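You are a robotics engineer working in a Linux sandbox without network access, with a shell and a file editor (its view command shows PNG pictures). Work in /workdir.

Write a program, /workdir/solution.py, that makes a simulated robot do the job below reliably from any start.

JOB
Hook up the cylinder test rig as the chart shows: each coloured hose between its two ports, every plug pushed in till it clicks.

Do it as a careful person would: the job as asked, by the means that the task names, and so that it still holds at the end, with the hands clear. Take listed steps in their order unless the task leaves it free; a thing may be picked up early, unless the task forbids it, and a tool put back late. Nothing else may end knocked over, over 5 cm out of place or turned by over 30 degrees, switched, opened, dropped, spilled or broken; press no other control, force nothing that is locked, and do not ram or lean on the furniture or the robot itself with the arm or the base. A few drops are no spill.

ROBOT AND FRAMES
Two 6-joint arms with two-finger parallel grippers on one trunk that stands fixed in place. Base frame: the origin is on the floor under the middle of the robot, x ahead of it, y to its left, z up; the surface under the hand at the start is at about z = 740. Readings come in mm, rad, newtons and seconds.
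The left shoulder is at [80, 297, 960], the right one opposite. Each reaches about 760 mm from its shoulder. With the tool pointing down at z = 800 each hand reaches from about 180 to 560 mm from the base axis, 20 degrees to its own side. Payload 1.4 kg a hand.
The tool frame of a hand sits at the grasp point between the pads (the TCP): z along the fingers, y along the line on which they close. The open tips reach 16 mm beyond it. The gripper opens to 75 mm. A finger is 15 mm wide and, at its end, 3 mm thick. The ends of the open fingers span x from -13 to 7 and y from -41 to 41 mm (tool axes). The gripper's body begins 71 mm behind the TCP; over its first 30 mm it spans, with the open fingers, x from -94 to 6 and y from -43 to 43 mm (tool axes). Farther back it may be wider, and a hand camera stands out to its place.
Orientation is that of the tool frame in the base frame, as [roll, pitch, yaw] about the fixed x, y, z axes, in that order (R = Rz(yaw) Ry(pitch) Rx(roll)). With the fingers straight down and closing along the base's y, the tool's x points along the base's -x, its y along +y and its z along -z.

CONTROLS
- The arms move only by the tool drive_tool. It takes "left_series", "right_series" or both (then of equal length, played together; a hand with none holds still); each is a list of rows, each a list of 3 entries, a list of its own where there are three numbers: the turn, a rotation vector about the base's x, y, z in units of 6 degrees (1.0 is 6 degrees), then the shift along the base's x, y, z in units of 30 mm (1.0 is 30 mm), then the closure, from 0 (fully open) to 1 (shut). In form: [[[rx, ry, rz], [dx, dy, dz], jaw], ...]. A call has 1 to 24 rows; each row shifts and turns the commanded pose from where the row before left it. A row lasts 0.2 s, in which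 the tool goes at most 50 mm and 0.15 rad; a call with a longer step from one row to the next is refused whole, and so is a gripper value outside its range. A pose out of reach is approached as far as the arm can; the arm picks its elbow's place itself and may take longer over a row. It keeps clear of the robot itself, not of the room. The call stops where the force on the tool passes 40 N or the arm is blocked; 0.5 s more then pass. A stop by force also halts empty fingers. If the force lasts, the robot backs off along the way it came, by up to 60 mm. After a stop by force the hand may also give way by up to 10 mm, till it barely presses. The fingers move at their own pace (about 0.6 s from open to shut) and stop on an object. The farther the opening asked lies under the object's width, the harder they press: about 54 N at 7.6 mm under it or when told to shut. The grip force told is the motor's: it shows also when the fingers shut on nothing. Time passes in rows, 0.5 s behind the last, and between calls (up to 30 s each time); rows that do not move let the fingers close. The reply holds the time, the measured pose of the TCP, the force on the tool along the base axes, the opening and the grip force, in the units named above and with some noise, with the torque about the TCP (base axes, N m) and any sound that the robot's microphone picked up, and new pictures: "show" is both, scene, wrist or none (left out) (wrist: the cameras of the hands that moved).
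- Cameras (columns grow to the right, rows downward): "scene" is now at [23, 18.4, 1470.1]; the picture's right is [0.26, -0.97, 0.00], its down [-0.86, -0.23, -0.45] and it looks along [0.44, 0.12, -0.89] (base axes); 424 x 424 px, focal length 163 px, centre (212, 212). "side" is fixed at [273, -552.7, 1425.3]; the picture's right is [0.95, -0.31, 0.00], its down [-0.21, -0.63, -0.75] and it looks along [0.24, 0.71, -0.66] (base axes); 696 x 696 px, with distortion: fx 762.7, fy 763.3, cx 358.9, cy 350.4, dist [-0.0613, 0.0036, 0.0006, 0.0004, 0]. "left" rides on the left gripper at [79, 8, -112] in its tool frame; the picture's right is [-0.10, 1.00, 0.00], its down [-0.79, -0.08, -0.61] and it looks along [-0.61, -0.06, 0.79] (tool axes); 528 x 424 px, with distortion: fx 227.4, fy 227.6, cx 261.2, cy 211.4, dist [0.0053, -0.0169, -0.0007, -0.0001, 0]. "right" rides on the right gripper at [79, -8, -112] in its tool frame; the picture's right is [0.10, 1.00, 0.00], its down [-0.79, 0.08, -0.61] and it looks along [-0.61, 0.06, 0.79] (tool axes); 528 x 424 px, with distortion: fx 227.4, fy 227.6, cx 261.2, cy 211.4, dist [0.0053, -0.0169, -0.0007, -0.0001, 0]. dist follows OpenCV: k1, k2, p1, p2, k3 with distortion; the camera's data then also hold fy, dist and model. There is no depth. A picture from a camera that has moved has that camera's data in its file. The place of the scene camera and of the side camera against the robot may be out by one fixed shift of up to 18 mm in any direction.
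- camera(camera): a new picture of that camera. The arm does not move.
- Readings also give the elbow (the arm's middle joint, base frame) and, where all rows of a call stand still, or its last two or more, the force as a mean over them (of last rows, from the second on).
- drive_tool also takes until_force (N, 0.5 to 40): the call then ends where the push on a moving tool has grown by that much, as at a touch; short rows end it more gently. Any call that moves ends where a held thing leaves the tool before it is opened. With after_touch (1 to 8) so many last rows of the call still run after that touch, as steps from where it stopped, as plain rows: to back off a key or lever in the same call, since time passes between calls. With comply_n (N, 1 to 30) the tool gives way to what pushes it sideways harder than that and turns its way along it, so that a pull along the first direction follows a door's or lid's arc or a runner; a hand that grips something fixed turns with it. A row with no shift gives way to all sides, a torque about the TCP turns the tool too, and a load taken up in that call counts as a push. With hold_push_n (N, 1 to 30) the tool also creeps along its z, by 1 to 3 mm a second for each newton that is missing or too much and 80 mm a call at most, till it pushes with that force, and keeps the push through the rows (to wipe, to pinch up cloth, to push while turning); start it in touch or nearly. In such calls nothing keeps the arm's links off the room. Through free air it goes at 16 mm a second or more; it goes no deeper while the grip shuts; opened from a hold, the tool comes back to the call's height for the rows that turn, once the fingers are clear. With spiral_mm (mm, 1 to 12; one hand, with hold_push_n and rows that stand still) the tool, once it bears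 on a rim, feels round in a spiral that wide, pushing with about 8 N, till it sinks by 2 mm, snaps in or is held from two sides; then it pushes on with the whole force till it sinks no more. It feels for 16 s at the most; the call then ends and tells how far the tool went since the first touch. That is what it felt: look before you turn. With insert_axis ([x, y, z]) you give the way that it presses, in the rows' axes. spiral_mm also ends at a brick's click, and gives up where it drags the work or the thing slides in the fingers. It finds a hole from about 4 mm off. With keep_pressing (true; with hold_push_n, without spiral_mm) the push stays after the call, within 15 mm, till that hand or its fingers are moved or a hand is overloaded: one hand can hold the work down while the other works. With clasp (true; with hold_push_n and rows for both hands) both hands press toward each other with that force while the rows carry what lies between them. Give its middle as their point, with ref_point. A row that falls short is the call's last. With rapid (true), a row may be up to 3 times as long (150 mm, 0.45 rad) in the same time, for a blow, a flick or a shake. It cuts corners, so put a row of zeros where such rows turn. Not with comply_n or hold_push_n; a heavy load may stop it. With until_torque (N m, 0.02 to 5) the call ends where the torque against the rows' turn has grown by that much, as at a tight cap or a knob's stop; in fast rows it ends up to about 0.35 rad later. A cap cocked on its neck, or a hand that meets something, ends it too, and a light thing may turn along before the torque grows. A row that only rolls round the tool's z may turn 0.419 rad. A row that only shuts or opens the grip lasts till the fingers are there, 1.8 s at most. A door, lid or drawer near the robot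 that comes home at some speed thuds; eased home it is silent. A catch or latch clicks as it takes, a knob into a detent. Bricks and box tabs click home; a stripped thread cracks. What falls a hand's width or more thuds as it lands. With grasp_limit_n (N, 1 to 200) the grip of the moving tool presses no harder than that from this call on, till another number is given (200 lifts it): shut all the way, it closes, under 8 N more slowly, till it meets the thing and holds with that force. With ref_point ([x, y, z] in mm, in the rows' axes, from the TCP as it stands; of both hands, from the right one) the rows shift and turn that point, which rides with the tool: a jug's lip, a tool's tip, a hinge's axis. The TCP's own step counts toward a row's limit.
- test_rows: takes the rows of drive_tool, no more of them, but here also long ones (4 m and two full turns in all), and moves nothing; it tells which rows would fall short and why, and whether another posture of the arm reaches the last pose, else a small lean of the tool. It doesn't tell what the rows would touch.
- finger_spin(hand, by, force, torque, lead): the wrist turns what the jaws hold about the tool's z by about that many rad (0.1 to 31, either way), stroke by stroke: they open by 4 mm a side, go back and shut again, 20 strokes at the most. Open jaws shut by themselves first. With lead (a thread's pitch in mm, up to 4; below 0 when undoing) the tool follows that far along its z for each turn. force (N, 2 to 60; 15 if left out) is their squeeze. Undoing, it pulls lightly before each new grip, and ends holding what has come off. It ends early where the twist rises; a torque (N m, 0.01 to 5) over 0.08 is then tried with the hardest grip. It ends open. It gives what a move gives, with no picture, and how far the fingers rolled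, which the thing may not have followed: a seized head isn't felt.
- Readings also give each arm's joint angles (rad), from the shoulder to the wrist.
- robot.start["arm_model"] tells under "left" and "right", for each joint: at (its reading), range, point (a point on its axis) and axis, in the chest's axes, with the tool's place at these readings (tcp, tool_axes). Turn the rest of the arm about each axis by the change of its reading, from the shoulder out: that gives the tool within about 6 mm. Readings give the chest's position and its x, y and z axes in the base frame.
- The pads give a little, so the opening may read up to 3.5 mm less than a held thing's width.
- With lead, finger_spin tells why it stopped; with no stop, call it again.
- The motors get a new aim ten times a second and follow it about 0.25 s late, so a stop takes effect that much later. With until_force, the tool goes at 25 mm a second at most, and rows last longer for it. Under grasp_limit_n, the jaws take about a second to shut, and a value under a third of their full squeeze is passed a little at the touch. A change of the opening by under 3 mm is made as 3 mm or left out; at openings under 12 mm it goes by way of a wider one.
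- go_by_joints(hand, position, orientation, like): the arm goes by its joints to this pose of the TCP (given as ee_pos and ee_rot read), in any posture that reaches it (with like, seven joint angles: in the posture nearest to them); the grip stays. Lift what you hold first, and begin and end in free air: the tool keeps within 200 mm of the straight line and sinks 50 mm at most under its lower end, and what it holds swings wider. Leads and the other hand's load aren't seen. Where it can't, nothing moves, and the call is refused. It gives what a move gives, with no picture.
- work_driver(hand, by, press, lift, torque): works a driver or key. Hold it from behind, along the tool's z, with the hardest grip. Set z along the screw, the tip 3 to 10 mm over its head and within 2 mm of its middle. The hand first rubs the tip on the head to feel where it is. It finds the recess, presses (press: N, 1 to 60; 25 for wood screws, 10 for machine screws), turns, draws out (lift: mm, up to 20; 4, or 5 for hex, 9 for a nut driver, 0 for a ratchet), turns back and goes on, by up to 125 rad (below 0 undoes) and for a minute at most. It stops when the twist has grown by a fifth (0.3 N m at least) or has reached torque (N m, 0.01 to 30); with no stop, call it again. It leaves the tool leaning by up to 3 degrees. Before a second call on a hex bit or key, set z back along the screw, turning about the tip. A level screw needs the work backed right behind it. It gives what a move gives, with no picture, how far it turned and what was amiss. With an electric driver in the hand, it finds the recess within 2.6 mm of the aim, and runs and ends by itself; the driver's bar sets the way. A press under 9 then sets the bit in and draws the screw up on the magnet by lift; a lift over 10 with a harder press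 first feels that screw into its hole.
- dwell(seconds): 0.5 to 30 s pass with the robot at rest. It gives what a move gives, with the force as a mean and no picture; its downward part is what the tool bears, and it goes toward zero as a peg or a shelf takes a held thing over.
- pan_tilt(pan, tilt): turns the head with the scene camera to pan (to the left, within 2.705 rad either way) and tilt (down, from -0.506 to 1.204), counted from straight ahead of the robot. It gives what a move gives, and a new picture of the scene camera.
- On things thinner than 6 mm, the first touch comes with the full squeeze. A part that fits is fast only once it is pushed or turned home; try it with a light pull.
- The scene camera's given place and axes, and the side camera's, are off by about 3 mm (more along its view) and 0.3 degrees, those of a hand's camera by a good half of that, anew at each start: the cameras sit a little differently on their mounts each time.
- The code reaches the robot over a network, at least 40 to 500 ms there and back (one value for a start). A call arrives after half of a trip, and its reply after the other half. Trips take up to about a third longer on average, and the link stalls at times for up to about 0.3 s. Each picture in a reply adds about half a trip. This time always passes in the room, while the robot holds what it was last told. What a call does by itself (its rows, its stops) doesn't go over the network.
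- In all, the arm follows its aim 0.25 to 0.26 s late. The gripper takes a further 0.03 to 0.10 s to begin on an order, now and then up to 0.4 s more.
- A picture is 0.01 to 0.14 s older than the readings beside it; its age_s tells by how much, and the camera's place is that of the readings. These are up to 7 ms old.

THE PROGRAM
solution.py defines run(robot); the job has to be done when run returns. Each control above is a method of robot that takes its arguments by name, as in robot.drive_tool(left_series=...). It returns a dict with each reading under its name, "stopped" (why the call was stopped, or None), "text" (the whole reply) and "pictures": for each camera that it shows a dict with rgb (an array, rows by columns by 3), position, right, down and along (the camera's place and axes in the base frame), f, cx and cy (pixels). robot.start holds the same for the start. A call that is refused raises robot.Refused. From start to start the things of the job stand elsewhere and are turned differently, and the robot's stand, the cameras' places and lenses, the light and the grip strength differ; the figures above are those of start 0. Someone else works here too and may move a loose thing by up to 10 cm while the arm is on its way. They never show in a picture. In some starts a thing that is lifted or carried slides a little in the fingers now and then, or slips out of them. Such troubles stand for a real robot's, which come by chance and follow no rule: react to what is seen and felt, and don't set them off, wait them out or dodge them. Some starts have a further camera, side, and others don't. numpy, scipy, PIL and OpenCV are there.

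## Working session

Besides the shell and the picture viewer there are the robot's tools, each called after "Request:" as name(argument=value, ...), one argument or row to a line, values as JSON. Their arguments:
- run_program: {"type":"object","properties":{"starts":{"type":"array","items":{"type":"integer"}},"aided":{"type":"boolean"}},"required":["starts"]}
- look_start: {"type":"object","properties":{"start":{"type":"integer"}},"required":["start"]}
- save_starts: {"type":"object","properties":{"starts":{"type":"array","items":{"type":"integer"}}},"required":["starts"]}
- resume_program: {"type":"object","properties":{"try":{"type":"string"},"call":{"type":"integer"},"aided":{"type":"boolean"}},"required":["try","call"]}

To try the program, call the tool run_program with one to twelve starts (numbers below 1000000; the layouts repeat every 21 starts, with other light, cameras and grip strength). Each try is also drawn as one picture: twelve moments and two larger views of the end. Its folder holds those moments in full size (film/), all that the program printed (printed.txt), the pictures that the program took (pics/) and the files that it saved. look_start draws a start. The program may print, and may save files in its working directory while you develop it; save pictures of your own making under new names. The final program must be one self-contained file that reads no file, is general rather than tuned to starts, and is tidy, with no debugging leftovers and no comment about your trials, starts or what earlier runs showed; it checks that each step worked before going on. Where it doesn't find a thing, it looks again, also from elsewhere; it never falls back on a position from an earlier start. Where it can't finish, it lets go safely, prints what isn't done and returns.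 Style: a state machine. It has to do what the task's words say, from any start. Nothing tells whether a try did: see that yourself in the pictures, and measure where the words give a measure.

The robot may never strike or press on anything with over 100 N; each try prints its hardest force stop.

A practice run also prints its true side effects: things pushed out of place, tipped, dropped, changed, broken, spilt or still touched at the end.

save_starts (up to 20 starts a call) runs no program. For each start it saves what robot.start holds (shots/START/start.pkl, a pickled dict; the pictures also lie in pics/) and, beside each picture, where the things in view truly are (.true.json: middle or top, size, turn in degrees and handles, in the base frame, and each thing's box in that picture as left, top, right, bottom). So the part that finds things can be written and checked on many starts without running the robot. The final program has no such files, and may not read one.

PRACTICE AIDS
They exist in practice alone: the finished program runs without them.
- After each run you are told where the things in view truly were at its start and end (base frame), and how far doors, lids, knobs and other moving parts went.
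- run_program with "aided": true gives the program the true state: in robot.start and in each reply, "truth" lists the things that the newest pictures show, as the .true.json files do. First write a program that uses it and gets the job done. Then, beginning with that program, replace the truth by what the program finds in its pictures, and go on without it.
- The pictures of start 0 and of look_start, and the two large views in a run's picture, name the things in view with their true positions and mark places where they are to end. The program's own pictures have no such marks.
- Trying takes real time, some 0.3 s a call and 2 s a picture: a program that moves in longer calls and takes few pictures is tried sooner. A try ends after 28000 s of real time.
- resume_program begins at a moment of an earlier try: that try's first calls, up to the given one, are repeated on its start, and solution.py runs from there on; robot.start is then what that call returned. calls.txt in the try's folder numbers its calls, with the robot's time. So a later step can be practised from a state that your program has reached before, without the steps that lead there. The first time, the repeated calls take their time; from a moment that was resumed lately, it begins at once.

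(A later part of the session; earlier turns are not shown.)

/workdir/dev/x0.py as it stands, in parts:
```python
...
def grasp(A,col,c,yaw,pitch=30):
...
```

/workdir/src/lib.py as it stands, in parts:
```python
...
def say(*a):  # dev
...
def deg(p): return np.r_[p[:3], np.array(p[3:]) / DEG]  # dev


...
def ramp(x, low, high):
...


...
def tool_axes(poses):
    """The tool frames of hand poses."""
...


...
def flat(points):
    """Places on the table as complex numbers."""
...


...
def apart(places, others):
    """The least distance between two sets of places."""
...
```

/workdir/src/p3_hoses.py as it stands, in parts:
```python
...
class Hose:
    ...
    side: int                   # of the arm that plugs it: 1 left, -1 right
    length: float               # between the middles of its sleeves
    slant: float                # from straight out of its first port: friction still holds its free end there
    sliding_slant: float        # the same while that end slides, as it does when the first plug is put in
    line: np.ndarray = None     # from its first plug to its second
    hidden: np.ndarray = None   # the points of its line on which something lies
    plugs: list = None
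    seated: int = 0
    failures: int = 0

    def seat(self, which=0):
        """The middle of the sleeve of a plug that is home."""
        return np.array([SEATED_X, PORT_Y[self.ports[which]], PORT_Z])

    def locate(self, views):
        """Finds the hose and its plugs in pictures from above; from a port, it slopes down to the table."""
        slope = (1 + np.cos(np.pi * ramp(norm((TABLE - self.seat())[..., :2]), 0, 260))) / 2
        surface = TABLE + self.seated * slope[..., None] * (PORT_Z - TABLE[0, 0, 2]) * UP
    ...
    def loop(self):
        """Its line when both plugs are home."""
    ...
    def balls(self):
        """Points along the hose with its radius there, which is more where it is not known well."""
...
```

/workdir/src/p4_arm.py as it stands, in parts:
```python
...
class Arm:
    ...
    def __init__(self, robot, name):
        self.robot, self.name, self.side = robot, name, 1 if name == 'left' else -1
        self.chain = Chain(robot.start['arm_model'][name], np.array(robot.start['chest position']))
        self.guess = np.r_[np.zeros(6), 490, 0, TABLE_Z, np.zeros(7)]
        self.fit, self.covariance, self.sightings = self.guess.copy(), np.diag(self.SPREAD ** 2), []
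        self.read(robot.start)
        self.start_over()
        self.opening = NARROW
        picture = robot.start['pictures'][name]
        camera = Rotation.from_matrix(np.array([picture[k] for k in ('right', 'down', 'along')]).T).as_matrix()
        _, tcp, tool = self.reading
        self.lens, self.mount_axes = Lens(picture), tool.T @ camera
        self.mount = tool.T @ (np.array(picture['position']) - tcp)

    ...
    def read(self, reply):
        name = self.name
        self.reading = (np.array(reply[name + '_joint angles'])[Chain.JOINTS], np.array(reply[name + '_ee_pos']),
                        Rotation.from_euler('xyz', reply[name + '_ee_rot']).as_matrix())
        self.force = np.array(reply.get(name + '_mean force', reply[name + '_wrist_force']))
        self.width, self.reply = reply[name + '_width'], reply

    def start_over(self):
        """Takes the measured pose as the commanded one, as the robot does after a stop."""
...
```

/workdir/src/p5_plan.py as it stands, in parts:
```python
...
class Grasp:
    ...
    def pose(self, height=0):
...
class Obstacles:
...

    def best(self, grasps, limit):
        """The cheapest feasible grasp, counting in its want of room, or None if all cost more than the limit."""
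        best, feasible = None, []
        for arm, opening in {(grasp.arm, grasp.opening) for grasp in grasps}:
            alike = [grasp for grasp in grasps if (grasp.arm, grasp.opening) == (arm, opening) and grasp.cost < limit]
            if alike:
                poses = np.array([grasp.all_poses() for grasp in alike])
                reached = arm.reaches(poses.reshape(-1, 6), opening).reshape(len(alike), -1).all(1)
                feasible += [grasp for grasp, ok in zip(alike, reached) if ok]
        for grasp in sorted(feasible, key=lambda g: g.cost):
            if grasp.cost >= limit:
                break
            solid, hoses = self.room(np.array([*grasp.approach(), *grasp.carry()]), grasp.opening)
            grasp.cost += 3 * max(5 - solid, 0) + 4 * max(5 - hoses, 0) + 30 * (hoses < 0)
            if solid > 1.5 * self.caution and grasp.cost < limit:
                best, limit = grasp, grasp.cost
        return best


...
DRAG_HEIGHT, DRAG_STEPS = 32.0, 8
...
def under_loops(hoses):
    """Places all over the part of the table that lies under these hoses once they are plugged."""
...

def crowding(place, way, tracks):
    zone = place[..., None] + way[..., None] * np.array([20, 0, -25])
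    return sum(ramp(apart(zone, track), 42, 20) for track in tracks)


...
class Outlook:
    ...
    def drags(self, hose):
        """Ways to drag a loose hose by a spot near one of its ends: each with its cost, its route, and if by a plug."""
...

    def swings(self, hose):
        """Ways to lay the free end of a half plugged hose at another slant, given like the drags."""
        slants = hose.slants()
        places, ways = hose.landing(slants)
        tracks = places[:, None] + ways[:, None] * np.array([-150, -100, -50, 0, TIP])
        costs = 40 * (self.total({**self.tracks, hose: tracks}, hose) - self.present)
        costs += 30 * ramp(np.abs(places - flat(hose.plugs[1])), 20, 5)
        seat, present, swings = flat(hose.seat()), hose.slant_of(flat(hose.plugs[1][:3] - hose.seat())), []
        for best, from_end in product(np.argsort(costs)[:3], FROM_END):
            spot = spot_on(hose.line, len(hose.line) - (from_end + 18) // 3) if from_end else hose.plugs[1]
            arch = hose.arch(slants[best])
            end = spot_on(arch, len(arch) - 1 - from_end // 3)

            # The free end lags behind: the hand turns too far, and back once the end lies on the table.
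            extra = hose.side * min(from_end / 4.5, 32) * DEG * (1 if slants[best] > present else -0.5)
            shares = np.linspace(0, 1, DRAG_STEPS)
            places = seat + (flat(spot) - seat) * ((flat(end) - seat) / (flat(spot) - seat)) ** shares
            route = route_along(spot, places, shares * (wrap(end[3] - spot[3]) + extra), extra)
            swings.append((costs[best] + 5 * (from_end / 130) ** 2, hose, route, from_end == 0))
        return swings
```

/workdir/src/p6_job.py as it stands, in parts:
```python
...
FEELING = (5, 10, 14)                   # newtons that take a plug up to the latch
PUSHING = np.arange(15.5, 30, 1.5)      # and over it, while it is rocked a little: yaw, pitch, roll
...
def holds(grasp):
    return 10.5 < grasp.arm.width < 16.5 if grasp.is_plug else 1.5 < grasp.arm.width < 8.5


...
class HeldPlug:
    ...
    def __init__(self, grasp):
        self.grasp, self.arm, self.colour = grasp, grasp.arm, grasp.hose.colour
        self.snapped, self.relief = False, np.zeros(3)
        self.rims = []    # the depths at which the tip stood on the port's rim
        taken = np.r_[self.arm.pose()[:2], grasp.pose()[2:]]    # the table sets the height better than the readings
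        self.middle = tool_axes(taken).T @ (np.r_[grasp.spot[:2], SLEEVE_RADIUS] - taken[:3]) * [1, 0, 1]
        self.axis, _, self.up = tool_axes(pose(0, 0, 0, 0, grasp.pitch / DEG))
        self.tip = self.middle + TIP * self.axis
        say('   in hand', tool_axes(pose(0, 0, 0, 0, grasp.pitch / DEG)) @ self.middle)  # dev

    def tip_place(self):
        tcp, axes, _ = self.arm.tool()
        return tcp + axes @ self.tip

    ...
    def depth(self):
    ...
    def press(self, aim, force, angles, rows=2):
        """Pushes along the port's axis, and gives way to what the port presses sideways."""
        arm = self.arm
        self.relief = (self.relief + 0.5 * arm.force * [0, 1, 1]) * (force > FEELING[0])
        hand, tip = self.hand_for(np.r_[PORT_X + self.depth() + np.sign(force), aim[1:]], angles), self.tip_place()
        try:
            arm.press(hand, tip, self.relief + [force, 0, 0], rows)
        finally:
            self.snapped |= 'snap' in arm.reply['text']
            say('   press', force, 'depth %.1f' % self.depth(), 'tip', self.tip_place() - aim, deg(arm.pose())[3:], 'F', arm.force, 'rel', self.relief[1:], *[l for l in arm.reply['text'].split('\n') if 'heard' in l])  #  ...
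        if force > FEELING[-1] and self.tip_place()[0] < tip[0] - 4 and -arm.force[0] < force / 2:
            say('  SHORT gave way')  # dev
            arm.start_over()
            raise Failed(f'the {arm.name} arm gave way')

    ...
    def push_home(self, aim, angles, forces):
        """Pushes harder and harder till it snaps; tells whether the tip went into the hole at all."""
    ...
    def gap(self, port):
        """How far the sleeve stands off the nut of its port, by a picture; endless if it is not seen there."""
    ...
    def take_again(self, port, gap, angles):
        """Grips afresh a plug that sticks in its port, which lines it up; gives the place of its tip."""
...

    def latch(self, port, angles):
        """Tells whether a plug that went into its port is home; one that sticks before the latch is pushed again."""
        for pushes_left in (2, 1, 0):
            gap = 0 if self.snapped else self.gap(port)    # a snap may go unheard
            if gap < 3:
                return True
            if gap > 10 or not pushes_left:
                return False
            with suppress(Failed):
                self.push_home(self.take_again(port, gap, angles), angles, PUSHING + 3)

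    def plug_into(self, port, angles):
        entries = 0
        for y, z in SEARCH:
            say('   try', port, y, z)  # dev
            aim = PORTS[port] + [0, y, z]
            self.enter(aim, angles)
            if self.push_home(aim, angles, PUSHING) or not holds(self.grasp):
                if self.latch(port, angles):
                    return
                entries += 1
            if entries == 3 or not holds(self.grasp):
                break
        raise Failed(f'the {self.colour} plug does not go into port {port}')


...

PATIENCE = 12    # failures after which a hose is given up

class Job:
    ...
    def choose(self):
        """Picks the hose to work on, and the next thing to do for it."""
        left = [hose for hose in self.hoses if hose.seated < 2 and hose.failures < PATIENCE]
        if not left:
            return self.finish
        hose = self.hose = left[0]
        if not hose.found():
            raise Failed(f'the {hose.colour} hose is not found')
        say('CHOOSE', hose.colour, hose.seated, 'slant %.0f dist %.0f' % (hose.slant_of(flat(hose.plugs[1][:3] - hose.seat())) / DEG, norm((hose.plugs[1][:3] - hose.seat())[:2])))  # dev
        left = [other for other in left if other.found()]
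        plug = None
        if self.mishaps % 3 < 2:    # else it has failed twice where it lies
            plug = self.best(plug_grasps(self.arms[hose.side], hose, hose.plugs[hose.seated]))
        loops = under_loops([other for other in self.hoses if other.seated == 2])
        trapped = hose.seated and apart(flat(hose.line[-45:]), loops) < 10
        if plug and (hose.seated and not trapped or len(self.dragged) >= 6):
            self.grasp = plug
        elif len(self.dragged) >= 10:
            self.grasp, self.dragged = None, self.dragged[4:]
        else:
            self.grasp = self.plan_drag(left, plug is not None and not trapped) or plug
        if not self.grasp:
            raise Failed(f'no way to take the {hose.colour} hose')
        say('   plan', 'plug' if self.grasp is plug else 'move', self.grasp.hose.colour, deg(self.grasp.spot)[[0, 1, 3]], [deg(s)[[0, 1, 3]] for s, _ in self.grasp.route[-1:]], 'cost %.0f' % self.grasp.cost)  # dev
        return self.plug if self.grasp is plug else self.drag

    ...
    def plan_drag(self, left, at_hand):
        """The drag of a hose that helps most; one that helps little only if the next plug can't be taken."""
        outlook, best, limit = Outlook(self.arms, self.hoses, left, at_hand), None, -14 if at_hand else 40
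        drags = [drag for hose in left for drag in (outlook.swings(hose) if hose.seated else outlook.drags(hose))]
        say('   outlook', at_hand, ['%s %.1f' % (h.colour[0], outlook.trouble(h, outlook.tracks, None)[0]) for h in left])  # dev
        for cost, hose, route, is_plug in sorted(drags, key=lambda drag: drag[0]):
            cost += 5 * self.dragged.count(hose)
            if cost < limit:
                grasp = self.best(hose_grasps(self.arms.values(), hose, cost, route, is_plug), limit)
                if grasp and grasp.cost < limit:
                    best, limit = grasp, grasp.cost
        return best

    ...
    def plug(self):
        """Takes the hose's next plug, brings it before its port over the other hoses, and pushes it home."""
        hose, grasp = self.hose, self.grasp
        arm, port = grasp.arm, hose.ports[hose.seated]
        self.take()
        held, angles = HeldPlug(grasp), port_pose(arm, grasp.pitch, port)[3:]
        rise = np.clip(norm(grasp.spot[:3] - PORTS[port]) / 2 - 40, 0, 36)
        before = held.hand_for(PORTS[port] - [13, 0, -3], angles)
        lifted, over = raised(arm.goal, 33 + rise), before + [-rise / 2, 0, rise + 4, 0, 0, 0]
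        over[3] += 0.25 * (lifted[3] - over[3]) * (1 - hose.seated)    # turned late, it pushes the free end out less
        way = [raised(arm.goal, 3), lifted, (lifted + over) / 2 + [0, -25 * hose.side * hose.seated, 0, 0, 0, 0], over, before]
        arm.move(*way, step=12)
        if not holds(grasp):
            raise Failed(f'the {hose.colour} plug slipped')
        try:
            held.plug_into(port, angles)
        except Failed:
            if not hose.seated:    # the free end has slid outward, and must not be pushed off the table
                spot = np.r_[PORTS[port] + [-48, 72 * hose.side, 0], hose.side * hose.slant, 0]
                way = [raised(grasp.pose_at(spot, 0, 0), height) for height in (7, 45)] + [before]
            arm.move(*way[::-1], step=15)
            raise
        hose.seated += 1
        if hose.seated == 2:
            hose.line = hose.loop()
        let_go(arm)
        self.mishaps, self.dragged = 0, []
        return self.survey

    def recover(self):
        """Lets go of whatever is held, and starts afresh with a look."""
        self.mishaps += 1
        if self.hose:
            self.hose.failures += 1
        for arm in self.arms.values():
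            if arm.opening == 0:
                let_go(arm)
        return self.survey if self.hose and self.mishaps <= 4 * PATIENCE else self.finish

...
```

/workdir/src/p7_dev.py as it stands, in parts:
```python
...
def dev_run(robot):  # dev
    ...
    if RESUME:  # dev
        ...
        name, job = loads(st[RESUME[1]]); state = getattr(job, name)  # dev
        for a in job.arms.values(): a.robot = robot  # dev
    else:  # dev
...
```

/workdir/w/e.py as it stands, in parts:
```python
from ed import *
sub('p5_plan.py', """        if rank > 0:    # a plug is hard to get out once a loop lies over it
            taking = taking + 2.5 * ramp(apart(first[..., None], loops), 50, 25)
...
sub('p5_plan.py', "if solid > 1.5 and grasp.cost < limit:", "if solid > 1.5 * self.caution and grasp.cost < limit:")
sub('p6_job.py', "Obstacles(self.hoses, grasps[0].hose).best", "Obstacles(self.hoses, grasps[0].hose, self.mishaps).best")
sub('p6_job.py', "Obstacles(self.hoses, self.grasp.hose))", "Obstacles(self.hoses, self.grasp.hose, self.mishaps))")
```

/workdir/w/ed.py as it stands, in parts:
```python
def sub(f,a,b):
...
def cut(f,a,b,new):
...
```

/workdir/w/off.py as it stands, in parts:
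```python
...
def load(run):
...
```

```bash
cd /workdir/w; cat q2.py; cat br.sh; cat ed.py; cat sv.py | head -40; cat sim.py
```

```text
from off import *
import sys,time
lib.say=lambda *a:print(*a) if 'plan' in a[0] else None
st=pickle.load(open(glob.glob('/workdir/runs/%s*/states.pkl'%sys.argv[1])[0],'rb'))
ks=sorted(k for k in st if k!='start')
for c in map(int,sys.argv[2:]):
    name,job=lib.loads(st[c]); t=time.time()
    try: job.choose(); g=job.grasp; print(c,job.mishaps,g.arm.name,'roll %d'%(g.roll/DEG),g.opening,'%.1fs'%(time.time()-t))
    except Failed as e: print(c,job.mishaps,e)
#!/bin/bash
# br.sh RUN [from to]: plans and failures only
f=$(ls -d /workdir/runs/$1*|head -1)/out.txt
awk -v a=${2:-0} -v b=${3:-9999} '/^STATE/{c=$4; on=(c>=a && c<=b)} on && /^CHOOSE/{printf "\nc%s %s%s sl%s d%s", c, substr($2,1,1), $3, $5, $7} on && /^   plan/{$1=""; printf " |%s", $0} on && /^TAKE/{printf " |%s", substr($2,1,1); match($0,/\[[^]]*\]/); s=substr($0,RSTART+1,RLENGTH-2); n=split(s,v," "); printf " yaw%.0f r%.0f", v[4], v[6]} on && /^FAILED/{$1=""; printf " !!%s", $0} on && /SHORT/{printf " SHORT"} END{print ""}' $f | sed -E 's/array\(//g; s/\)//g; s/ +/ /g; s/\[ /[/g; s/\.[0-9]?//g; s/ ?,//g; s/ \]/]/g; s/\[\] //'
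def sub(f,a,b):
    f='/workdir/src/'+f; s=open(f).read(); assert s.count(a)==1,(f,a,s.count(a)); open(f,'w').write(s.replace(a,b))
def cut(f,a,b,new):
    f='/workdir/src/'+f; s=open(f).read(); i=s.index(a); j=s.index(b,i) if b else len(s); open(f,'w').write(s[:i]+new+s[j:])
# sv.py run [first last cols k]: top views of the surveys
from s1 import *
run=sys.argv[1]; arms,V=load(run+'*'); ims=[]; idx=[i for i,v in enumerate(V) if 'survey' in v.reply]
a,b=(int(sys.argv[2]),int(sys.argv[3])) if len(sys.argv)>3 else (0,99); cols=int(sys.argv[4]) if len(sys.argv)>4 else 4; k=float(sys.argv[5]) if len(sys.argv)>5 else 0.9
for n,i in list(enumerate(idx))[a:b]:
    im=0; tot=1e-9
    for v in V[i-1:i+1]:
        w=v.shows(TABLE)*(300/norm(TABLE-v.place))**12; im=im+w[...,None]*sample(v.rgb,v.pixels(TABLE)); tot=tot+w
    im=cv2.resize(np.clip((im/tot[...,None])[...,::-1],0,255).astype(np.uint8),None,fx=k,fy=k,interpolation=cv2.INTER_CUBIC)
    px=lambda p:(((p[...,:2]-TABLE[0,0,:2])/CELL+.5)*k)[...,::-1].astype(np.int32)
    for c,s,l,pl in V[i].reply['survey']:
        if l is not None:
            for p in l[::6]: im[tuple(np.clip(px(p)[::-1],0,np.array(im.shape[:2])-1))]=255
            if s<2:
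                for p in pl[s:]: cv2.circle(im,tuple(map(int,px(p[:3]))),int(8*k),BGR[c],1)
    im=im[::-1,::-1].copy(); cv2.putText(im,'%d c%d'%(n,V[i].reply['n']),(3,im.shape[0]-4),0,.45,(255,255,255)); ims.append(im)
print(len(idx)); grid(ims,cols)
# kinematic dry run of the planner
from off import *
from lay import layout,BGR
import time,sys,os
def setline(h,ends):
    ends=np.array(ends,float); ends[:,2]=3.5
    if -h.side*ends[0,1]>-h.side*ends[1,1]: ends=ends[::-1]
    u=(ends[1]-ends[0]); u/=norm(u); h.line=resample(np.array([ends[0]-20*u,ends[1]+20*u]),3.0); y=yaw_of(u)
    h.plugs=[np.r_[ends[0,:2],7.5,wrap(y+np.pi),0],np.r_[ends[1,:2],7.5,y,0]]; h.hidden=np.zeros((0,3))
def setarch(h,sl):
    p,w=h.landing(sl); h.plugs=[np.r_[h.seat(),0,0],np.r_[p.real,p.imag,7.5,np.angle(w),0]]; l=h.arch(sl)[:-3]; h.line=resample(np.vstack([l,l[-1]+26*heading(np.angle(w))]),3.0)
def cover(job,over):
    for h in job.hoses:
        if h.seated<2: h.hidden=np.vstack([np.zeros((0,3))]+[h.line[gaps(h.line,o.line)<3] for o in job.hoses if o is not h and (over.get((o,h)) or o.seated and not h.seated)])
def drawjob(job,o,txt):
    im=np.full((130,250,3),255,np.uint8); px=lambda p:np.stack([125-p[...,1]/3,10-p[...,0]/3],-1).astype(np.int32)
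    cv2.polylines(im,[px(np.array([[-6,300],[-6,-282]]))],False,(0,0,0),2); cv2.polylines(im,[px(np.array([[207-o[0],400],[207-o[0],-400]]))],False,(255,0,255),1)
    for h in job.hoses: cv2.polylines(im,[px(h.line)],False,BGR[h.colour[0]],2)
    cv2.putText(im,txt,(3,126),0,.4,(0,0,0)); cv2.rectangle(im,(0,0),(249,129),(0,0,0),1); return im
st=pickle.load(open('/workdir/runs/017_start7/log.pkl','rb'))[0]
lib.say=(lambda *a:print(*a)) if os.environ.get('V') else lambda *a:None
NOISE=float(os.environ.get('N',0))
def sim(i,ims=None):
    job=Job(Fake(st)); L=layout(i); s=''; t=time.time(); n=0
    H={h.colour[0]:h for h in job.hoses}
    if os.environ.get('O'): job.hoses=[H[c] for c in os.environ['O']]
    for a in job.arms.values(): a.fit[6:9]=*ORI[i],740
    for h in job.hoses: setline(h,L[h.colour[0]])
    over={(H[a],H[b]):'byrg'.index(a)>'byrg'.index(b) for a in H for b in H if a!=b}
    if ims is not None: ims.append(drawjob(job,ORI[i],'%d'%i))
    for step in range(int(os.environ.get("M",26))):
        cover(job,over)
        try: state=job.choose()
        except Failed as e:
            s+=' FAIL'; job.mishaps+=1; job.hose.failures+=1
            if job.mishaps>2: break
            continue
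        if state==job.finish: break
        g=job.grasp; h=g.hose; cov=[o.colour[0] for o in job.hoses if h.seated==0 and o.seated==0 and o.covers(h)]; job.mishaps=0
        crossed={o:gaps(h.line,o.line).min()<4 for o in job.hoses if o is not h}
        if state==job.plug:
            h.seated+=1; txt=h.colour[0].upper()+str(h.seated); job.dragged=[]
            if h.seated==1:
                sl=min(h.slant_of(trailing(flat(h.plugs[0]),flat(h.seat()),flat(h.plugs[1]))[-1]),h.sliding_slant)+np.random.randn()*NOISE*.3*DEG+float(os.environ.get('S',0))*DEG
                setarch(h,sl)
            else: h.line=h.loop()
        else:
            job.dragged.append(h); tgt=g.route[-1][0]; n+=1
            if h.seated:
                sl=min(np.arange(20,90)*DEG,key=lambda a:gaps(tgt,h.arch(a))); d=norm(g.spot[:2]-h.plugs[1][:2]); setarch(h,min(sl,h.slant-3*DEG)); txt=h.colour[0]+'S/%d'%d
            else:
                e=np.array([tgt[:3]+turn((tgt[3]-g.spot[3])*UP)@(p[:3]-g.spot[:3]) for p in h.plugs])+np.random.randn(2,3)*NOISE; e[:,2]=0; m=e.mean(0); e=m+(e-m)*(h.length+3)/norm(e[0]-e[1])
                d=[norm(p[:2]-g.spot[:2]) for p in h.plugs]; setline(h,e); txt='%s%d/%d'%(h.colour[0],1+np.argmin(d),min(d))
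        for o in crossed:
            if not crossed[o]: over[h,o]=True; over[o,h]=False
        txt+=('_'+''.join(cov) if cov else '')+('r%d'%(g.roll/DEG) if g.roll else '')+(':%d'%g.cost if g.cost>9 else ''); s+=' '+txt
        if ims is not None: ims.append(drawjob(job,ORI[i],'%d %s'%(i,txt)))
    print(i,ORI[i],n,s,'%.0fs'%(time.time()-t),flush=True); return n
if __name__=='__main__':
    ims=[]
    print(sum(sim(i,ims) for i in (map(int,sys.argv[1:]) if sys.argv[1:] else range(21))))
    if sys.argv[1:]: grid(ims,6)
```

```bash
cd /workdir/w; ./br.sh 027_start139 | cut -c1-200 | head -24; python3 sv.py 027_start139 6 14 2 1.3
```

```text
c27 g0 sl55 d406 | move green [-239 -101 -87] [[-127 -285 -74]] cost -83 |r yaw92 r0
c47 g0 sl38 d229 | move blue [-115 -182 -83] [[-73 -285 -80]] cost -15 |r yaw96 r0
c68 g0 sl38 d228 | plug green [-126 -282 -75] cost 0 |r yaw-76 r0
c108 g1 sl32 d290 | plug green [-268 24 126] cost 2 |r yaw127 r0
c147 y0 sl84 d311 | move yellow [-52 -181 -98] [[-235 -205 -127]] cost -113 |l yaw-98 r7
c170 y0 sl56 d387 | plug yellow [-63 52 58] cost 4 |l yaw58 r-7
c203 y1 sl36 d288 | plug yellow [-256 -39 -121] cost 2 |l yaw-121 r0 SHORT
c241 b0 sl71 d396 | plug blue [-73 -283 -80] cost 0 |r yaw-80 r0
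c282 b1 sl71 d380 | move blue [-156 7 90] [[-224 -34 100]] cost -24 |r yaw90 r20
c310 b1 sl56 d386 | plug blue [-240 90 99] cost 0 |r yaw100 r0
c351 r0 sl68 d383 | plug red [-210 209 99] cost 15 |l yaw84 r0
c387 r1 sl31 d288 | plug red [-269 115 -128] cost 6 |l yaw-129 r-7 SHORT !! the left arm was held up
c407 r1 sl59 d225 | move red [-152 192 -99] [[-176 187 -127]] cost -32 |l yaw80 r7
c428 r1 sl59 d225 | move red [-156 191 -110] [[-176 187 -127]] cost -29 |l yaw70 r0
c447 r1 sl59 d223 | move red [-158 193 -113] [[-176 187 -127]] cost -24 |l yaw66 r0
c467 r1 sl59 d224 | move red [-157 191 -113] [[-176 187 -127]] cost -19 |l yaw66 r0
c486 r1 sl59 d223 | move red [-158 191 -114] [[-176 187 -127]] cost -14 |l yaw66 r0
c507 r1 sl59 d223 | move red [-158 192 -114] [[-176 187 -127]] cost -9 |l yaw66 r0
c526 r1 sl59 d224 | move red [-158 193 -115] [[-176 187 -127]] cost -4 |l yaw64 r0
c545 r1 sl59 d224 | move red [-158 190 -113] [[-176 187 -127]] cost 1 |l yaw66 r0
c565 r1 sl59 d224 | move red [-158 192 -115] [[-176 187 -127]] cost 6 |l yaw64 r0
c583 r1 sl58 d222 | move red [-161 193 -114] [[-176 187 -127]] cost 11 |l yaw66 r0
c603 r1 sl59 d223 !! no way to take the red hose
54
```

View /workdir/w/v.png

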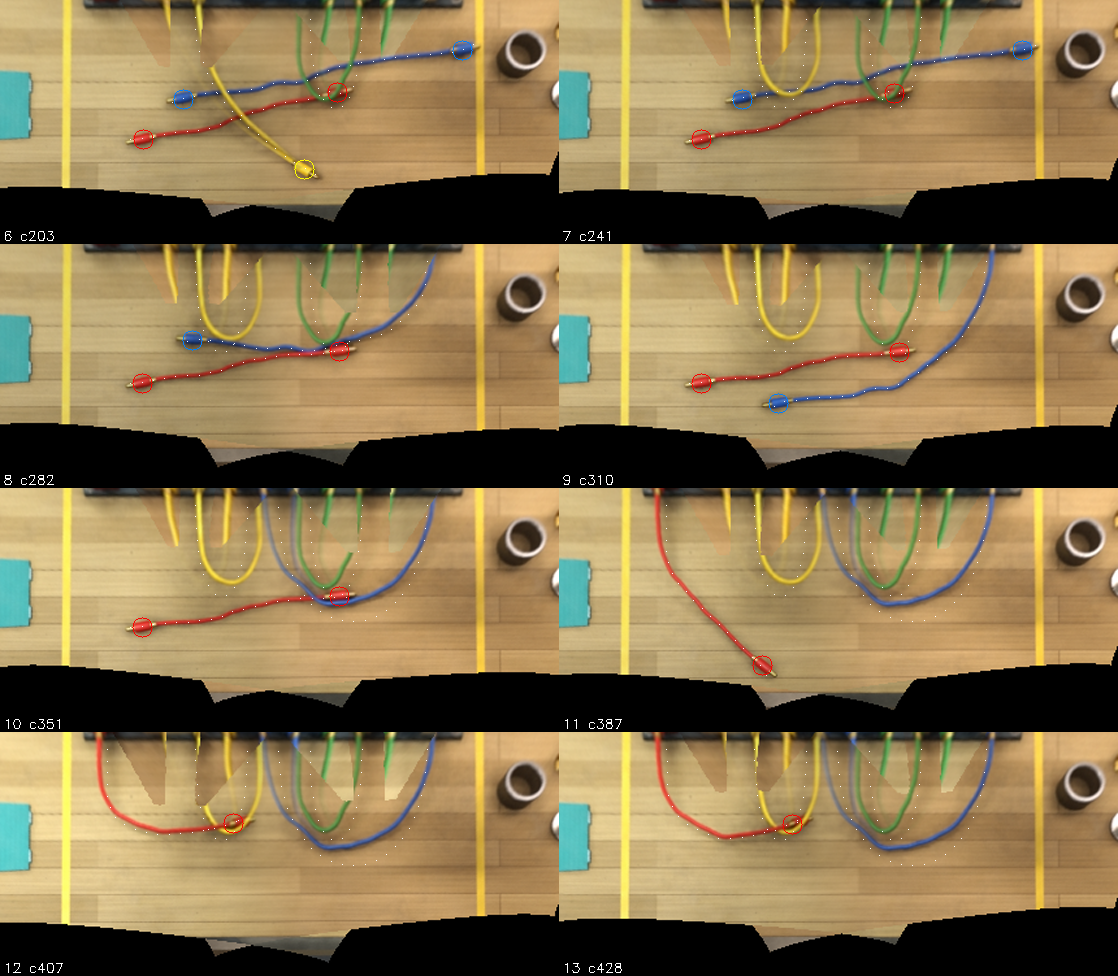

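```bash
cd /workdir/w; ./br.sh 027_start154 | cut -c1-200 | head -16; ./br.sh 027_start130 | cut -c1-160 | head -40; python3 sv.py 027_start154 0 12 3 0.9; cp v.png v1.png;  python3 sv.py 027_start130 6 21 3 0.9
```

```text
c26 g0 sl58 d348 | move green [-256 -134 -99] [[-73 -185 -67]] cost -87 |r yaw81 r0
c45 g0 sl54 d281 | move red [-24 87 -89] [[-55 215 -83]] cost -33 |l yaw-89 r14
c70 g0 sl54 d280 | plug green [-73 -183 -68] cost 0 |r yaw-69 r0
c106 g1 sl32 d289 | plug green [-266 26 125] cost 4 |r yaw126 r7
c141 y0 sl70 d359 | plug yellow [-62 85 74] cost 14 |l yaw67 r-7
c179 y1 sl62 d252 | move yellow [-143 28 -95] [[-173 48 -123]] cost -62 |l yaw-95 r0
c200 y1 sl30 d288 | plug yellow [-271 -16 -131] cost 4 |l yaw-131 r-7 !! the blue hose is not found !! the blue hose is not found !! the blue hose is not found !! the blue hose is not found !! the blu
c330 r0 sl90 d239 | plug red [-66 328 94] cost -42 |l yaw94 r7
c374 r1 sl32 d287 | plug red [-266 112 -128] cost 2 |l yaw-128 r0

c27 g0 sl47 d238 | move yellow [-24 205 90] [[-109 315 103]] cost -45 |l yaw-89 r20
c48 g0 sl47 d238 | move red [-211 -25 80] [[-145 95 96]] cost -37 |r yaw80 r0
c67 g0 sl47 d238 | move yellow [-45 11 -78] [[-145 -65 -97]] cost -22 |l yaw-78 r0
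c87 g0 sl47 d238 | move blue [-121 -197 -95] [[-73 -285 -88]] cost -18 |r yaw84 r0
c106 g0 sl47 d238 | plug green [-162 -258 -86] cost 15 |r yaw-71 r0
c143 g1 sl35 d286 | move green [-184 -68 131] [[-173 -48 123]] cost -23 |r yaw132 r0
c163 g1 sl34 d288 | move green [-185 -70 135] [[-169 -43 120]] cost -15 |r yaw135 r0
c183 g1 sl35 d286 | move green [-183 -68 128] [[-173 -48 123]] cost -14 |r yaw128 r0
c203 g1 sl35 d286 | move green [-182 -70 131] [[-169 -43 120]] cost -11 |r yaw132 r0
c222 g1 sl37 d285 | plug green [-249 44 118] cost 18 |r yaw118 r21
c263 y0 sl57 d225 | plug yellow [-109 244 83] cost 0 |l yaw84 r0
c298 y1 sl31 d275 | move yellow [-171 77 -138] [[-173 48 -123]] cost -24 |l yaw-138 r0
c318 y1 sl44 d275 | plug yellow [-219 -63 -106] cost 4 |l yaw-107 r-7
c355 b0 sl82 d381 | move blue [-79 -10 -99] [[-163 -25 -81]] cost -39 |r yaw81 r0
c377 b0 sl70 d384 | move red [-193 296 100] [[-109 315 84]] cost -64 |l yaw100 r0
c396 b0 sl75 d384 | move red [-107 312 80] [[-73 235 72]] cost -48 |l yaw81 r0
c416 b0 sl76 d375 | move blue [-128 7 -90] [[-199 15 -77]] cost -43 |r yaw90 r0
c437 b0 sl67 d403 | move red [-194 25 90] [[-145 15 102]] cost -37 |l yaw-90 r0 !! missed the red hose
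c454 b0 sl68 d401 | plug blue [-94 -276 -65] cost 1 |r yaw-65 r-7
c494 b1 sl65 d382 | move blue [-191 22 85] [[-162 18 74]] cost -34 |r yaw86 r0 !! missed the blue hose
c513 b1 sl65 d382 | move blue [-189 24 85] [[-162 18 74]] cost -28 |r yaw85 r0 !! missed the blue hose
c530 b1 sl65 d382 | move blue [-187 24 86] [[-162 18 74]] cost -30 |r yaw87 r0 !! missed the blue hose
c548 b1 sl66 d382 | move blue [-189 22 85] [[-162 18 74]] cost -32 |r yaw85 r0 !! missed the blue hose
c567 b1 sl66 d382 | move blue [-187 26 87] [[-162 18 74]] cost -22 |r yaw87 r14
c589 b1 sl70 d359 | move blue [-170 16 73] [[-203 6 88]] cost -27 |r yaw73 r0 !! missed the blue hose
c607 b1 sl70 d359 | move blue [-170 16 71] [[-203 6 88]] cost -27 |r yaw72 r0 !! missed the blue hose
c625 b1 sl71 d357 | move blue [-168 16 71] [[-203 6 88]] cost -30 |l yaw-108 r7 !! missed the blue hose
c643 b1 sl71 d358 | move blue [-169 17 71] [[-203 6 88]] cost -34 |l yaw-108 r0 !! missed the blue hose
c661 b1 sl71 d359 | move blue [-170 17 72] [[-203 6 88]] cost -36 |r yaw72 r0 !! missed the blue hose
c680 b1 sl71 d359 | move blue [-169 19 71] [[-203 6 88]] cost -31 |r yaw72 r0 !! missed the blue hose
c697 b1 sl71 d358 | move blue [-170 15 72] [[-203 6 88]] cost -41 |l yaw-108 r0 !! missed the blue hose
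c714 r0 sl61 d360 | plug red [-159 251 88] cost -19 |l yaw89 r-14
c751 r1 sl28 d287 | move red [-128 254 -154] [[-127 235 -145]] cost -11 |l yaw26 r0
c771 r1 sl37 d281 | plug red [-245 92 -127] cost 13 |l yaw-127 r-14
22
35
```

View /workdir/w/v1.png

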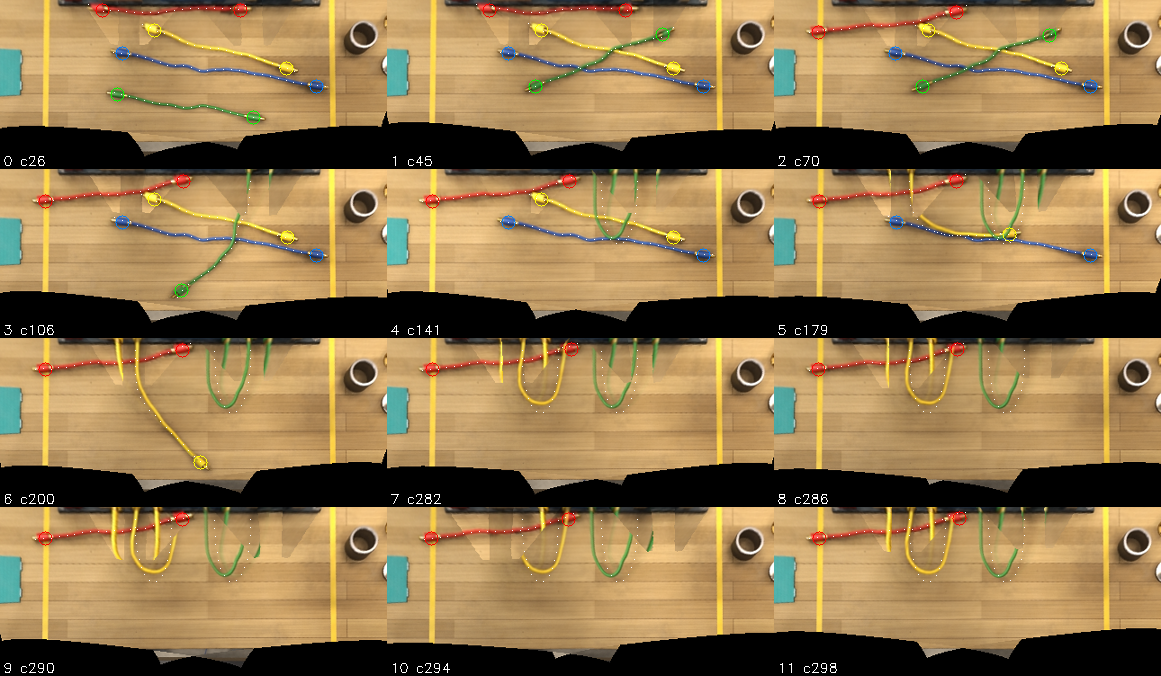

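View /workdir/w/v.png

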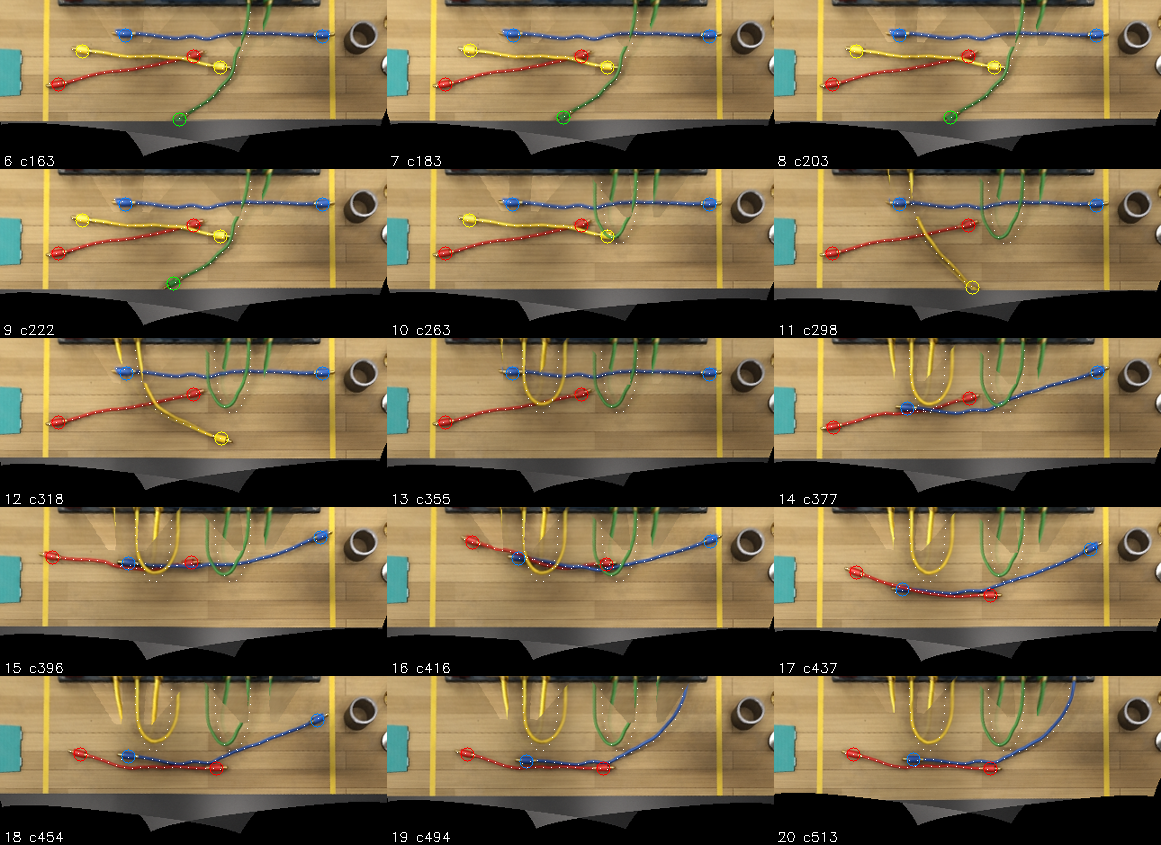

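```bash
cd /workdir/w; grep -h -A12 '^TAKE.* hose ' ../runs/027_start154/out.txt | grep -E 'TAKE|grip' | cut -c1-150; echo; for f in ../runs/02[5-7]_*/out.txt; do awk '/^TAKE/{k=$4} /^   grip/{print k, $2}' $f; done | awk '{printf "%s %d\n",$1,$2}' | sort | uniq -c | tr '\n' ';'; grep -h '   gap' ../runs/02[3-7]_*/out.txt | awk '{print $2,$3,$NF}' | tr '\n' ';' | cut -c1-3000
```

```text
TAKE left red hose [-27.6  91.   17.4 -89.3  17.   14. ] 22 askew 0 cost -33 [ 4.  11.6]
TAKE left yellow hose [-142.8   32.5   14.5  -95.1   17.     0. ] 22 askew 0 cost -62 [54.1  7.1]

      4 hose 2;     38 hose 3;    118 hose 4;     29 hose 5;      2 hose 7;      7 hose 8;      6 hose 9;      1 plug 0;    335 plug 13;      1 plug 19;      2 plug 20;      1 plug 5;1 1.6 True;B 0.6 True;OUT 8.4 False;OUT 6.0 False;OUT -0.4 True;P 0.5 True;2 -0.3 True;A 1.4 True;AIR 0.9 True;IN 5.2 False;IN -3.2 True;1 1.3 True;B 0.6 True;OUT 9.4 False;OUT 5.9 False;OUT 1.0 True;P 0.3 True;2 -1.0 True;A 1.5 True;AIR 7.5 False;AIR -1.1 True;IN -2.6 True;1 0.5 True;B 3.8 True;OUT -2.6 True;P -1.5 True;2 0.6 True;A 2.6 True;AIR -1.0 True;IN -1.8 True;1 0.7 True;B 9.2 False;B -0.3 True;OUT 9.7 False;OUT -2.0 True;P 9.3 False;P 0.4 True;2 -0.6 True;A 1.4 True;AIR 0.4 True;IN 1.0 True;1 0.9 True;B -0.2 True;OUT 2.3 True;P -1.1 True;2 6.7 False;2 1.1 True;A 3.7 True;AIR 0.4 True;IN -0.5 True;1 -1.2 True;B -0.3 True;OUT 1.7 True;P 0.9 True;2 -1.7 True;A 6.5 False;A -2.8 True;AIR 5.4 False;AIR -2.9 True;IN -1.2 True;1 0.0 True;B 1.3 True;OUT -0.7 True;P 0.1 True;2 -0.0 True;A 1.1 True;AIR 0.5 True;IN -1.4 True;1 -0.4 True;B -0.0 True;OUT 6.7 False;OUT -2.6 True;P 0.8 True;2 -4.5 True;A 0.3 True;AIR 0.4 True;IN -3.6 True;P 4.6 False;AIR 4.7 False;2 14.3 False;2 16.9 False;A 5.3 False;IN 2.7 False;2 6.8 False;A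 3.5 False;IN 9.4 False;IN 7.3 False;2 17.4 False;2 5.7 False;A 8.9 False;OUT 8.8 False;OUT 6.2 False;P 9.6 False;AIR 4.4 False;2 0.3 False;
```

```bash
cd /workdir/w; for f in ../runs/02[0-7]_*/out.txt; do awk -v f=$f '/^STATE/{c=$4} /^TAKE/{k=$4; col=$3} /^   grip/{if (k=="hose" && $2>5.5) print substr(f,9,12), c, col, $2}' $f; done | tr '\n' ';'; echo; grep -c 'heard: snap' ../runs/02[3-7]_*/out.txt | sed 's/..\/runs\///; s/\/out.txt//' | tr '\n' ' '; python3 - <<'E'
import pickle,glob,collections
for d in sorted(glob.glob('/workdir/runs/02[67]_*')):
    L=pickle.load(open(d+'/log.pkl','rb'))[1:]
    seen=set(); c=collections.Counter()
    for r in L:
        if id(r) in seen: continue
        seen.add(id(r))
        for l in r['text'].split('\n'):
            if 'heard' in l: c[l[:60]]+=1
    print(d[-12:],dict(c))
E
```

```text
024_start35/ 260 red 8.2;025_start71/ 398 blue 7.0;027_start130 437 red 8.6;027_start130 494 blue 8.9;027_start130 513 blue 8.7;027_start130 530 blue 8.7;027_start130 548 blue 9.3;027_start130 567 blue 7.8;027_start130 589 blue 9.3;027_start130 607 blue 9.3;027_start130 625 blue 8.6;027_start130 643 blue 9.1;027_start130 661 blue 8.9;027_start130 680 blue 9.1;027_start130 697 blue 9.1;027_start144 179 yellow 8.4;
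023_start0:3 023_start4:3 023_start7:3 023_start9:3 024_start23:8 024_start25:5 024_start28:8 024_start29:4 024_start30:8 024_start35:7 024_start40:8 024_start41:8 025_start46:8 025_start50:8 025_start53:8 025_start60:8 025_start61:8 025_start62:8 025_start67:8 025_start71:8 026_start105:8 026_start106:8 026_start107:8 026_start108:8 026_start110:8 026_start111:8 026_start112:6 026_start115:8 026_start117:8 026_start120:8 026_start121:8 026_start122:8 027_start130:6 027_start133:8 027_start134:8 027_start135:8 027_start137:8 027_start139:7 027_start140:8 027_start144:8 027_start145:8 027_start146:8 027_start154:6 027_start175:7 026_start105 {'heard: snap': 8}
026_start106 {'heard: snap': 8}
026_start107 {'heard: snap': 8}
026_start108 {'heard: snap': 8}
026_start110 {'heard: snap': 8}
026_start111 {'heard: snap': 8}
026_start112 {'heard: snap': 6}
026_start115 {'heard: snap': 8}
026_start117 {'heard: snap': 8}
026_start120 {'heard: snap': 8}
026_start121 {'heard: snap': 8}
026_start122 {'heard: snap': 8}
027_start130 {'heard: snap': 6}
027_start133 {'heard: snap': 8}
027_start134 {'heard: snap': 8}
027_start135 {'heard: snap': 8}
027_start137 {'heard: snap': 8}
027_start139 {'heard: snap': 7}
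027_start140 {'heard: snap': 8}
027_start144 {'heard: snap': 8}
027_start145 {'heard: snap': 8}
027_start146 {'heard: snap': 8}
027_start154 {'heard: snap': 6, 'heard: thud, thud, thud, thud': 1}
027_start175 {'heard: snap': 7}
```

```bash
cd /workdir/w; cp -r ../src ../old/src_027b; python3 - <<'E'
from ed import *
# 1: no other hose between the fingers
sub('p5_plan.py','''    def best(self, grasps, limit):
        """The cheapest''','''    def come_between_fingers(self, grasp):
        """Whether another hose would be gripped as well."""
        at = grasp.pose()
        local = (self.balls[:, :3] - at[:3]) @ tool_axes(at)
        return (np.abs(local - [-5, 0, 3]) < [16, grasp.opening / 2 + 2, 16]).all(1).any()

    def best(self, grasps, limit):
        """The cheapest''')
sub('p5_plan.py','''            if solid > 1.5 * self.caution and grasp.cost < limit:''','''            if solid > 1.5 * self.caution and grasp.cost < limit and not self.come_between_fingers(grasp):''')
sub('p6_job.py','1.5 < grasp.arm.width < 8.5','1.5 < grasp.arm.width < 6.8')
# 2: snap
sub('p4_arm.py','''        self.read(robot.start)
''','''        self.snaps = 0    # heard so far
        self.read(robot.start)
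''')
sub('p4_arm.py','''        self.width, self.reply = reply[name + '_width'], reply
''','''        self.width, self.reply = reply[name + '_width'], reply
        self.snaps += 'snap' in reply['text']
''')
sub('p6_job.py','''        self.snapped, self.relief = False, np.zeros(3)
''','''        self.snaps_before, self.relief = self.arm.snaps, np.zeros(3)
''')
sub('p6_job.py','''    def tip_place(self):''','''    @property
    def snapped(self):
        return self.arm.snaps > self.snaps_before

    def tip_place(self):''')
cut('p6_job.py','''        try:
            arm.press(hand''','''        if force > FEELING[-1] and''','''        arm.press(hand, tip, self.relief + [force, 0, 0], rows)
        say('   press', force, 'depth %.1f' % self.depth(), 'tip', self.tip_place() - aim, deg(arm.pose())[3:], 'F', arm.force, 'rel', self.relief[1:], *[l for l in arm.reply['text'].split('\\n') if 'heard' in l])  # dev
''')
cut('p6_job.py','''    def latch(self, port, angles):''','''    def plug_into''','''    def latch(self, port, angles):
        """Tells whether a plug that went into its port is home; one that has not snapped is pushed again."""
        seen = []
        while not self.snapped:
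            seen.append(self.gap(port))
            if seen[-1] > 10:
                return False
            if len(seen) == 3:
                return np.median(seen) < 2.5    # a snap may go unheard
            with suppress(Failed):
                self.push_home(self.take_again(port, max(seen[-1], 4), angles), angles, PUSHING + 3)
        return True

''')
# 3: caught ends, and a bound on the steps
sub('p5_plan.py','''def crowding(place''','''def is_caught(hose, hoses):
    """Whether the free end of a half plugged hose lies in or under the loop of another."""
    return hose.seated == 1 and apart(flat(hose.line[-45:]), under_loops([h for h in hoses if h.seated == 2])) < 10


def crowding(place''')
sub('p5_plan.py','''    def swings(self, hose):
        """Ways to lay the free end of a half plugged hose at another slant, given like the drags."""
''','''    def swings(self, hose, drawn):
        """Ways to lay the free end of a half plugged hose at another slant, after drawing it back by so much."""
        steps = np.linspace(0, 1, DRAG_STEPS)
        back = drawn * np.exp(1j * hose.plugs[1][3]) * np.interp(steps, (0, 0.3, 0.7, 1), (0, 1, 1, 0))
        shares = ramp(steps, 0.003 * drawn, 1 - 0.003 * drawn)
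''')
sub('p5_plan.py','''            shares = np.linspace(0, 1, DRAG_STEPS)
            places = seat + (flat(spot) - seat) * ((flat(end) - seat) / (flat(spot) - seat)) ** shares
''','''            places = seat + (flat(spot) - seat) * ((flat(end) - seat) / (flat(spot) - seat)) ** shares - back
''')
sub('p6_job.py','''        loops = under_loops([other for other in self.hoses if other.seated == 2])
        trapped = hose.seated and apart(flat(hose.line[-45:]), loops) < 10
        if plug and (hose.seated and not trapped or''','''        caught = is_caught(hose, self.hoses)
        if plug and (hose.seated and not caught or''')
sub('p6_job.py','plug is not None and not trapped','plug is not None and not caught')
sub('p6_job.py','''        drags = [drag for hose in left for drag in (outlook.swings(hose) if hose.seated else outlook.drags(hose))]
''','''        drags = []
        for hose in left:
            drawn = min(60 * self.dragged.count(hose), 100) * is_caught(hose, self.hoses)    # a plain swing did not free it
            drags += outlook.swings(hose, drawn) if hose.seated else outlook.drags(hose)
''')
sub('p3_hoses.py','    failures: int = 0\n','    steps: int = 0              # spent on it since the last hose was done\n')
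sub('p6_job.py','PATIENCE = 12    # failures after which a hose is given up','PATIENCE = 22    # steps after which a hose is put off till another is done')
sub('p6_job.py','hose.failures < PATIENCE]','hose.steps < PATIENCE]')
sub('p6_job.py','''        hose = self.hose = left[0]
''','''        if left[0] is not self.hose:
            self.mishaps, self.dragged = 0, []
        hose = self.hose = left[0]
        hose.steps += 1
''')
sub('p6_job.py','''            hose.line = hose.loop()
''','''            hose.line = hose.loop()
            for other in self.hoses:
                other.steps = 0
''')
sub('p6_job.py','''        if self.hose:
            self.hose.failures += 1
''','')
sub('p6_job.py','self.mishaps <= 4 * PATIENCE','self.mishaps <= 2 * PATIENCE')
sub('p7_dev.py','''        for a in job.arms.values(): a.robot = robot  # dev''','''        for a in job.arms.values(): a.robot = robot; a.snaps = 0  # dev''')
s=open('sim.py').read().replace("; job.hose.failures+=1",""); open('sim.py','w').write(s)
E
../src/build.py; python3 -c "
import pickle; s=pickle.load(open('/workdir/runs/027_start130/log.pkl','rb'))[0]; print('text' in s, 'snap' in s.get('text',''))"
python3 q2.py 027_start154 179; python3 q2.py 027_start130 355 377 396 416 437 454 494 589; python3 q2.py 027_start139 407 428 447;  python3 q2.py 027_start144 179; python3 q2.py 025_start71 398; python3 q2.py 024_start35 260
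```

```text
True False
   plan move blue [-187.4 -273.9  -99.8] [array([ -55. , -245. ,  -82.5])] cost -28
179 0 right roll 0 28 5.8s
   plan move blue [-79.1 -10.1 -99.2] [array([-163. ,  -25. ,  -81.7])] cost -39
355 0 right roll 0 22 0.8s
   plan move red [-193.3  296.9  100.5] [array([-109. ,  315. ,   84.7])] cost -64
377 0 left roll 0 28 0.9s
   plan move red [-107.3  312.9   80.7] [array([-73. , 235. ,  72.7])] cost -48
396 0 left roll 0 28 1.2s
   plan move red [-73.8 238.7  71.4] [array([-55., 215.,  67.])] cost -22
416 0 left roll 0 28 2.2s
   plan move red [-157.5  199.9 -110. ] [array([ -73. ,  295. , -122.6])] cost -37
437 0 left roll 0 22 3.4s
   plan plug blue [ -94.5 -276.3  -65.4] [] cost -0
454 1 right roll 7 28 0.9s
   plan move red [-169.7  251.1   76.5] [array([-55. , 235. ,  55.2])] cost -19
494 0 left roll 0 28 4.1s
   plan move red [-165.5  198.6  -99.8] [array([-145.,  275., -102.])] cost -20
589 0 left roll 0 22 3.3s
   plan move red [-152.5  192.4  -99.8] [array([-176.7,  187.5, -127.7])] cost -32
407 1 left roll 0 22 1.1s
   plan move red [-156.4  191.2 -110. ] [array([-176.7,  187.5, -127.7])] cost -29
428 0 left roll 0 22 1.1s
   plan move red [-121.1  248.7 -146.4] [array([-127.3,  235.2, -145.6])] cost -17
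447 0 left roll 0 22 1.6s
   plan move blue [-56.5 108.2 -94.8] [array([-217. ,   95. ,  -71.7])] cost -51
179 0 left roll 20 14 10.1s
   plan move red [-99.8 297.1  81.4] [array([-181. ,  335. ,   96.5])] cost 1
398 0 left roll 0 28 5.3s
   plan move red [-156.2  255.9   86.3] [array([-73. , 235. ,  70.3])] cost -26
260 0 left roll 0 28 3.5s
```

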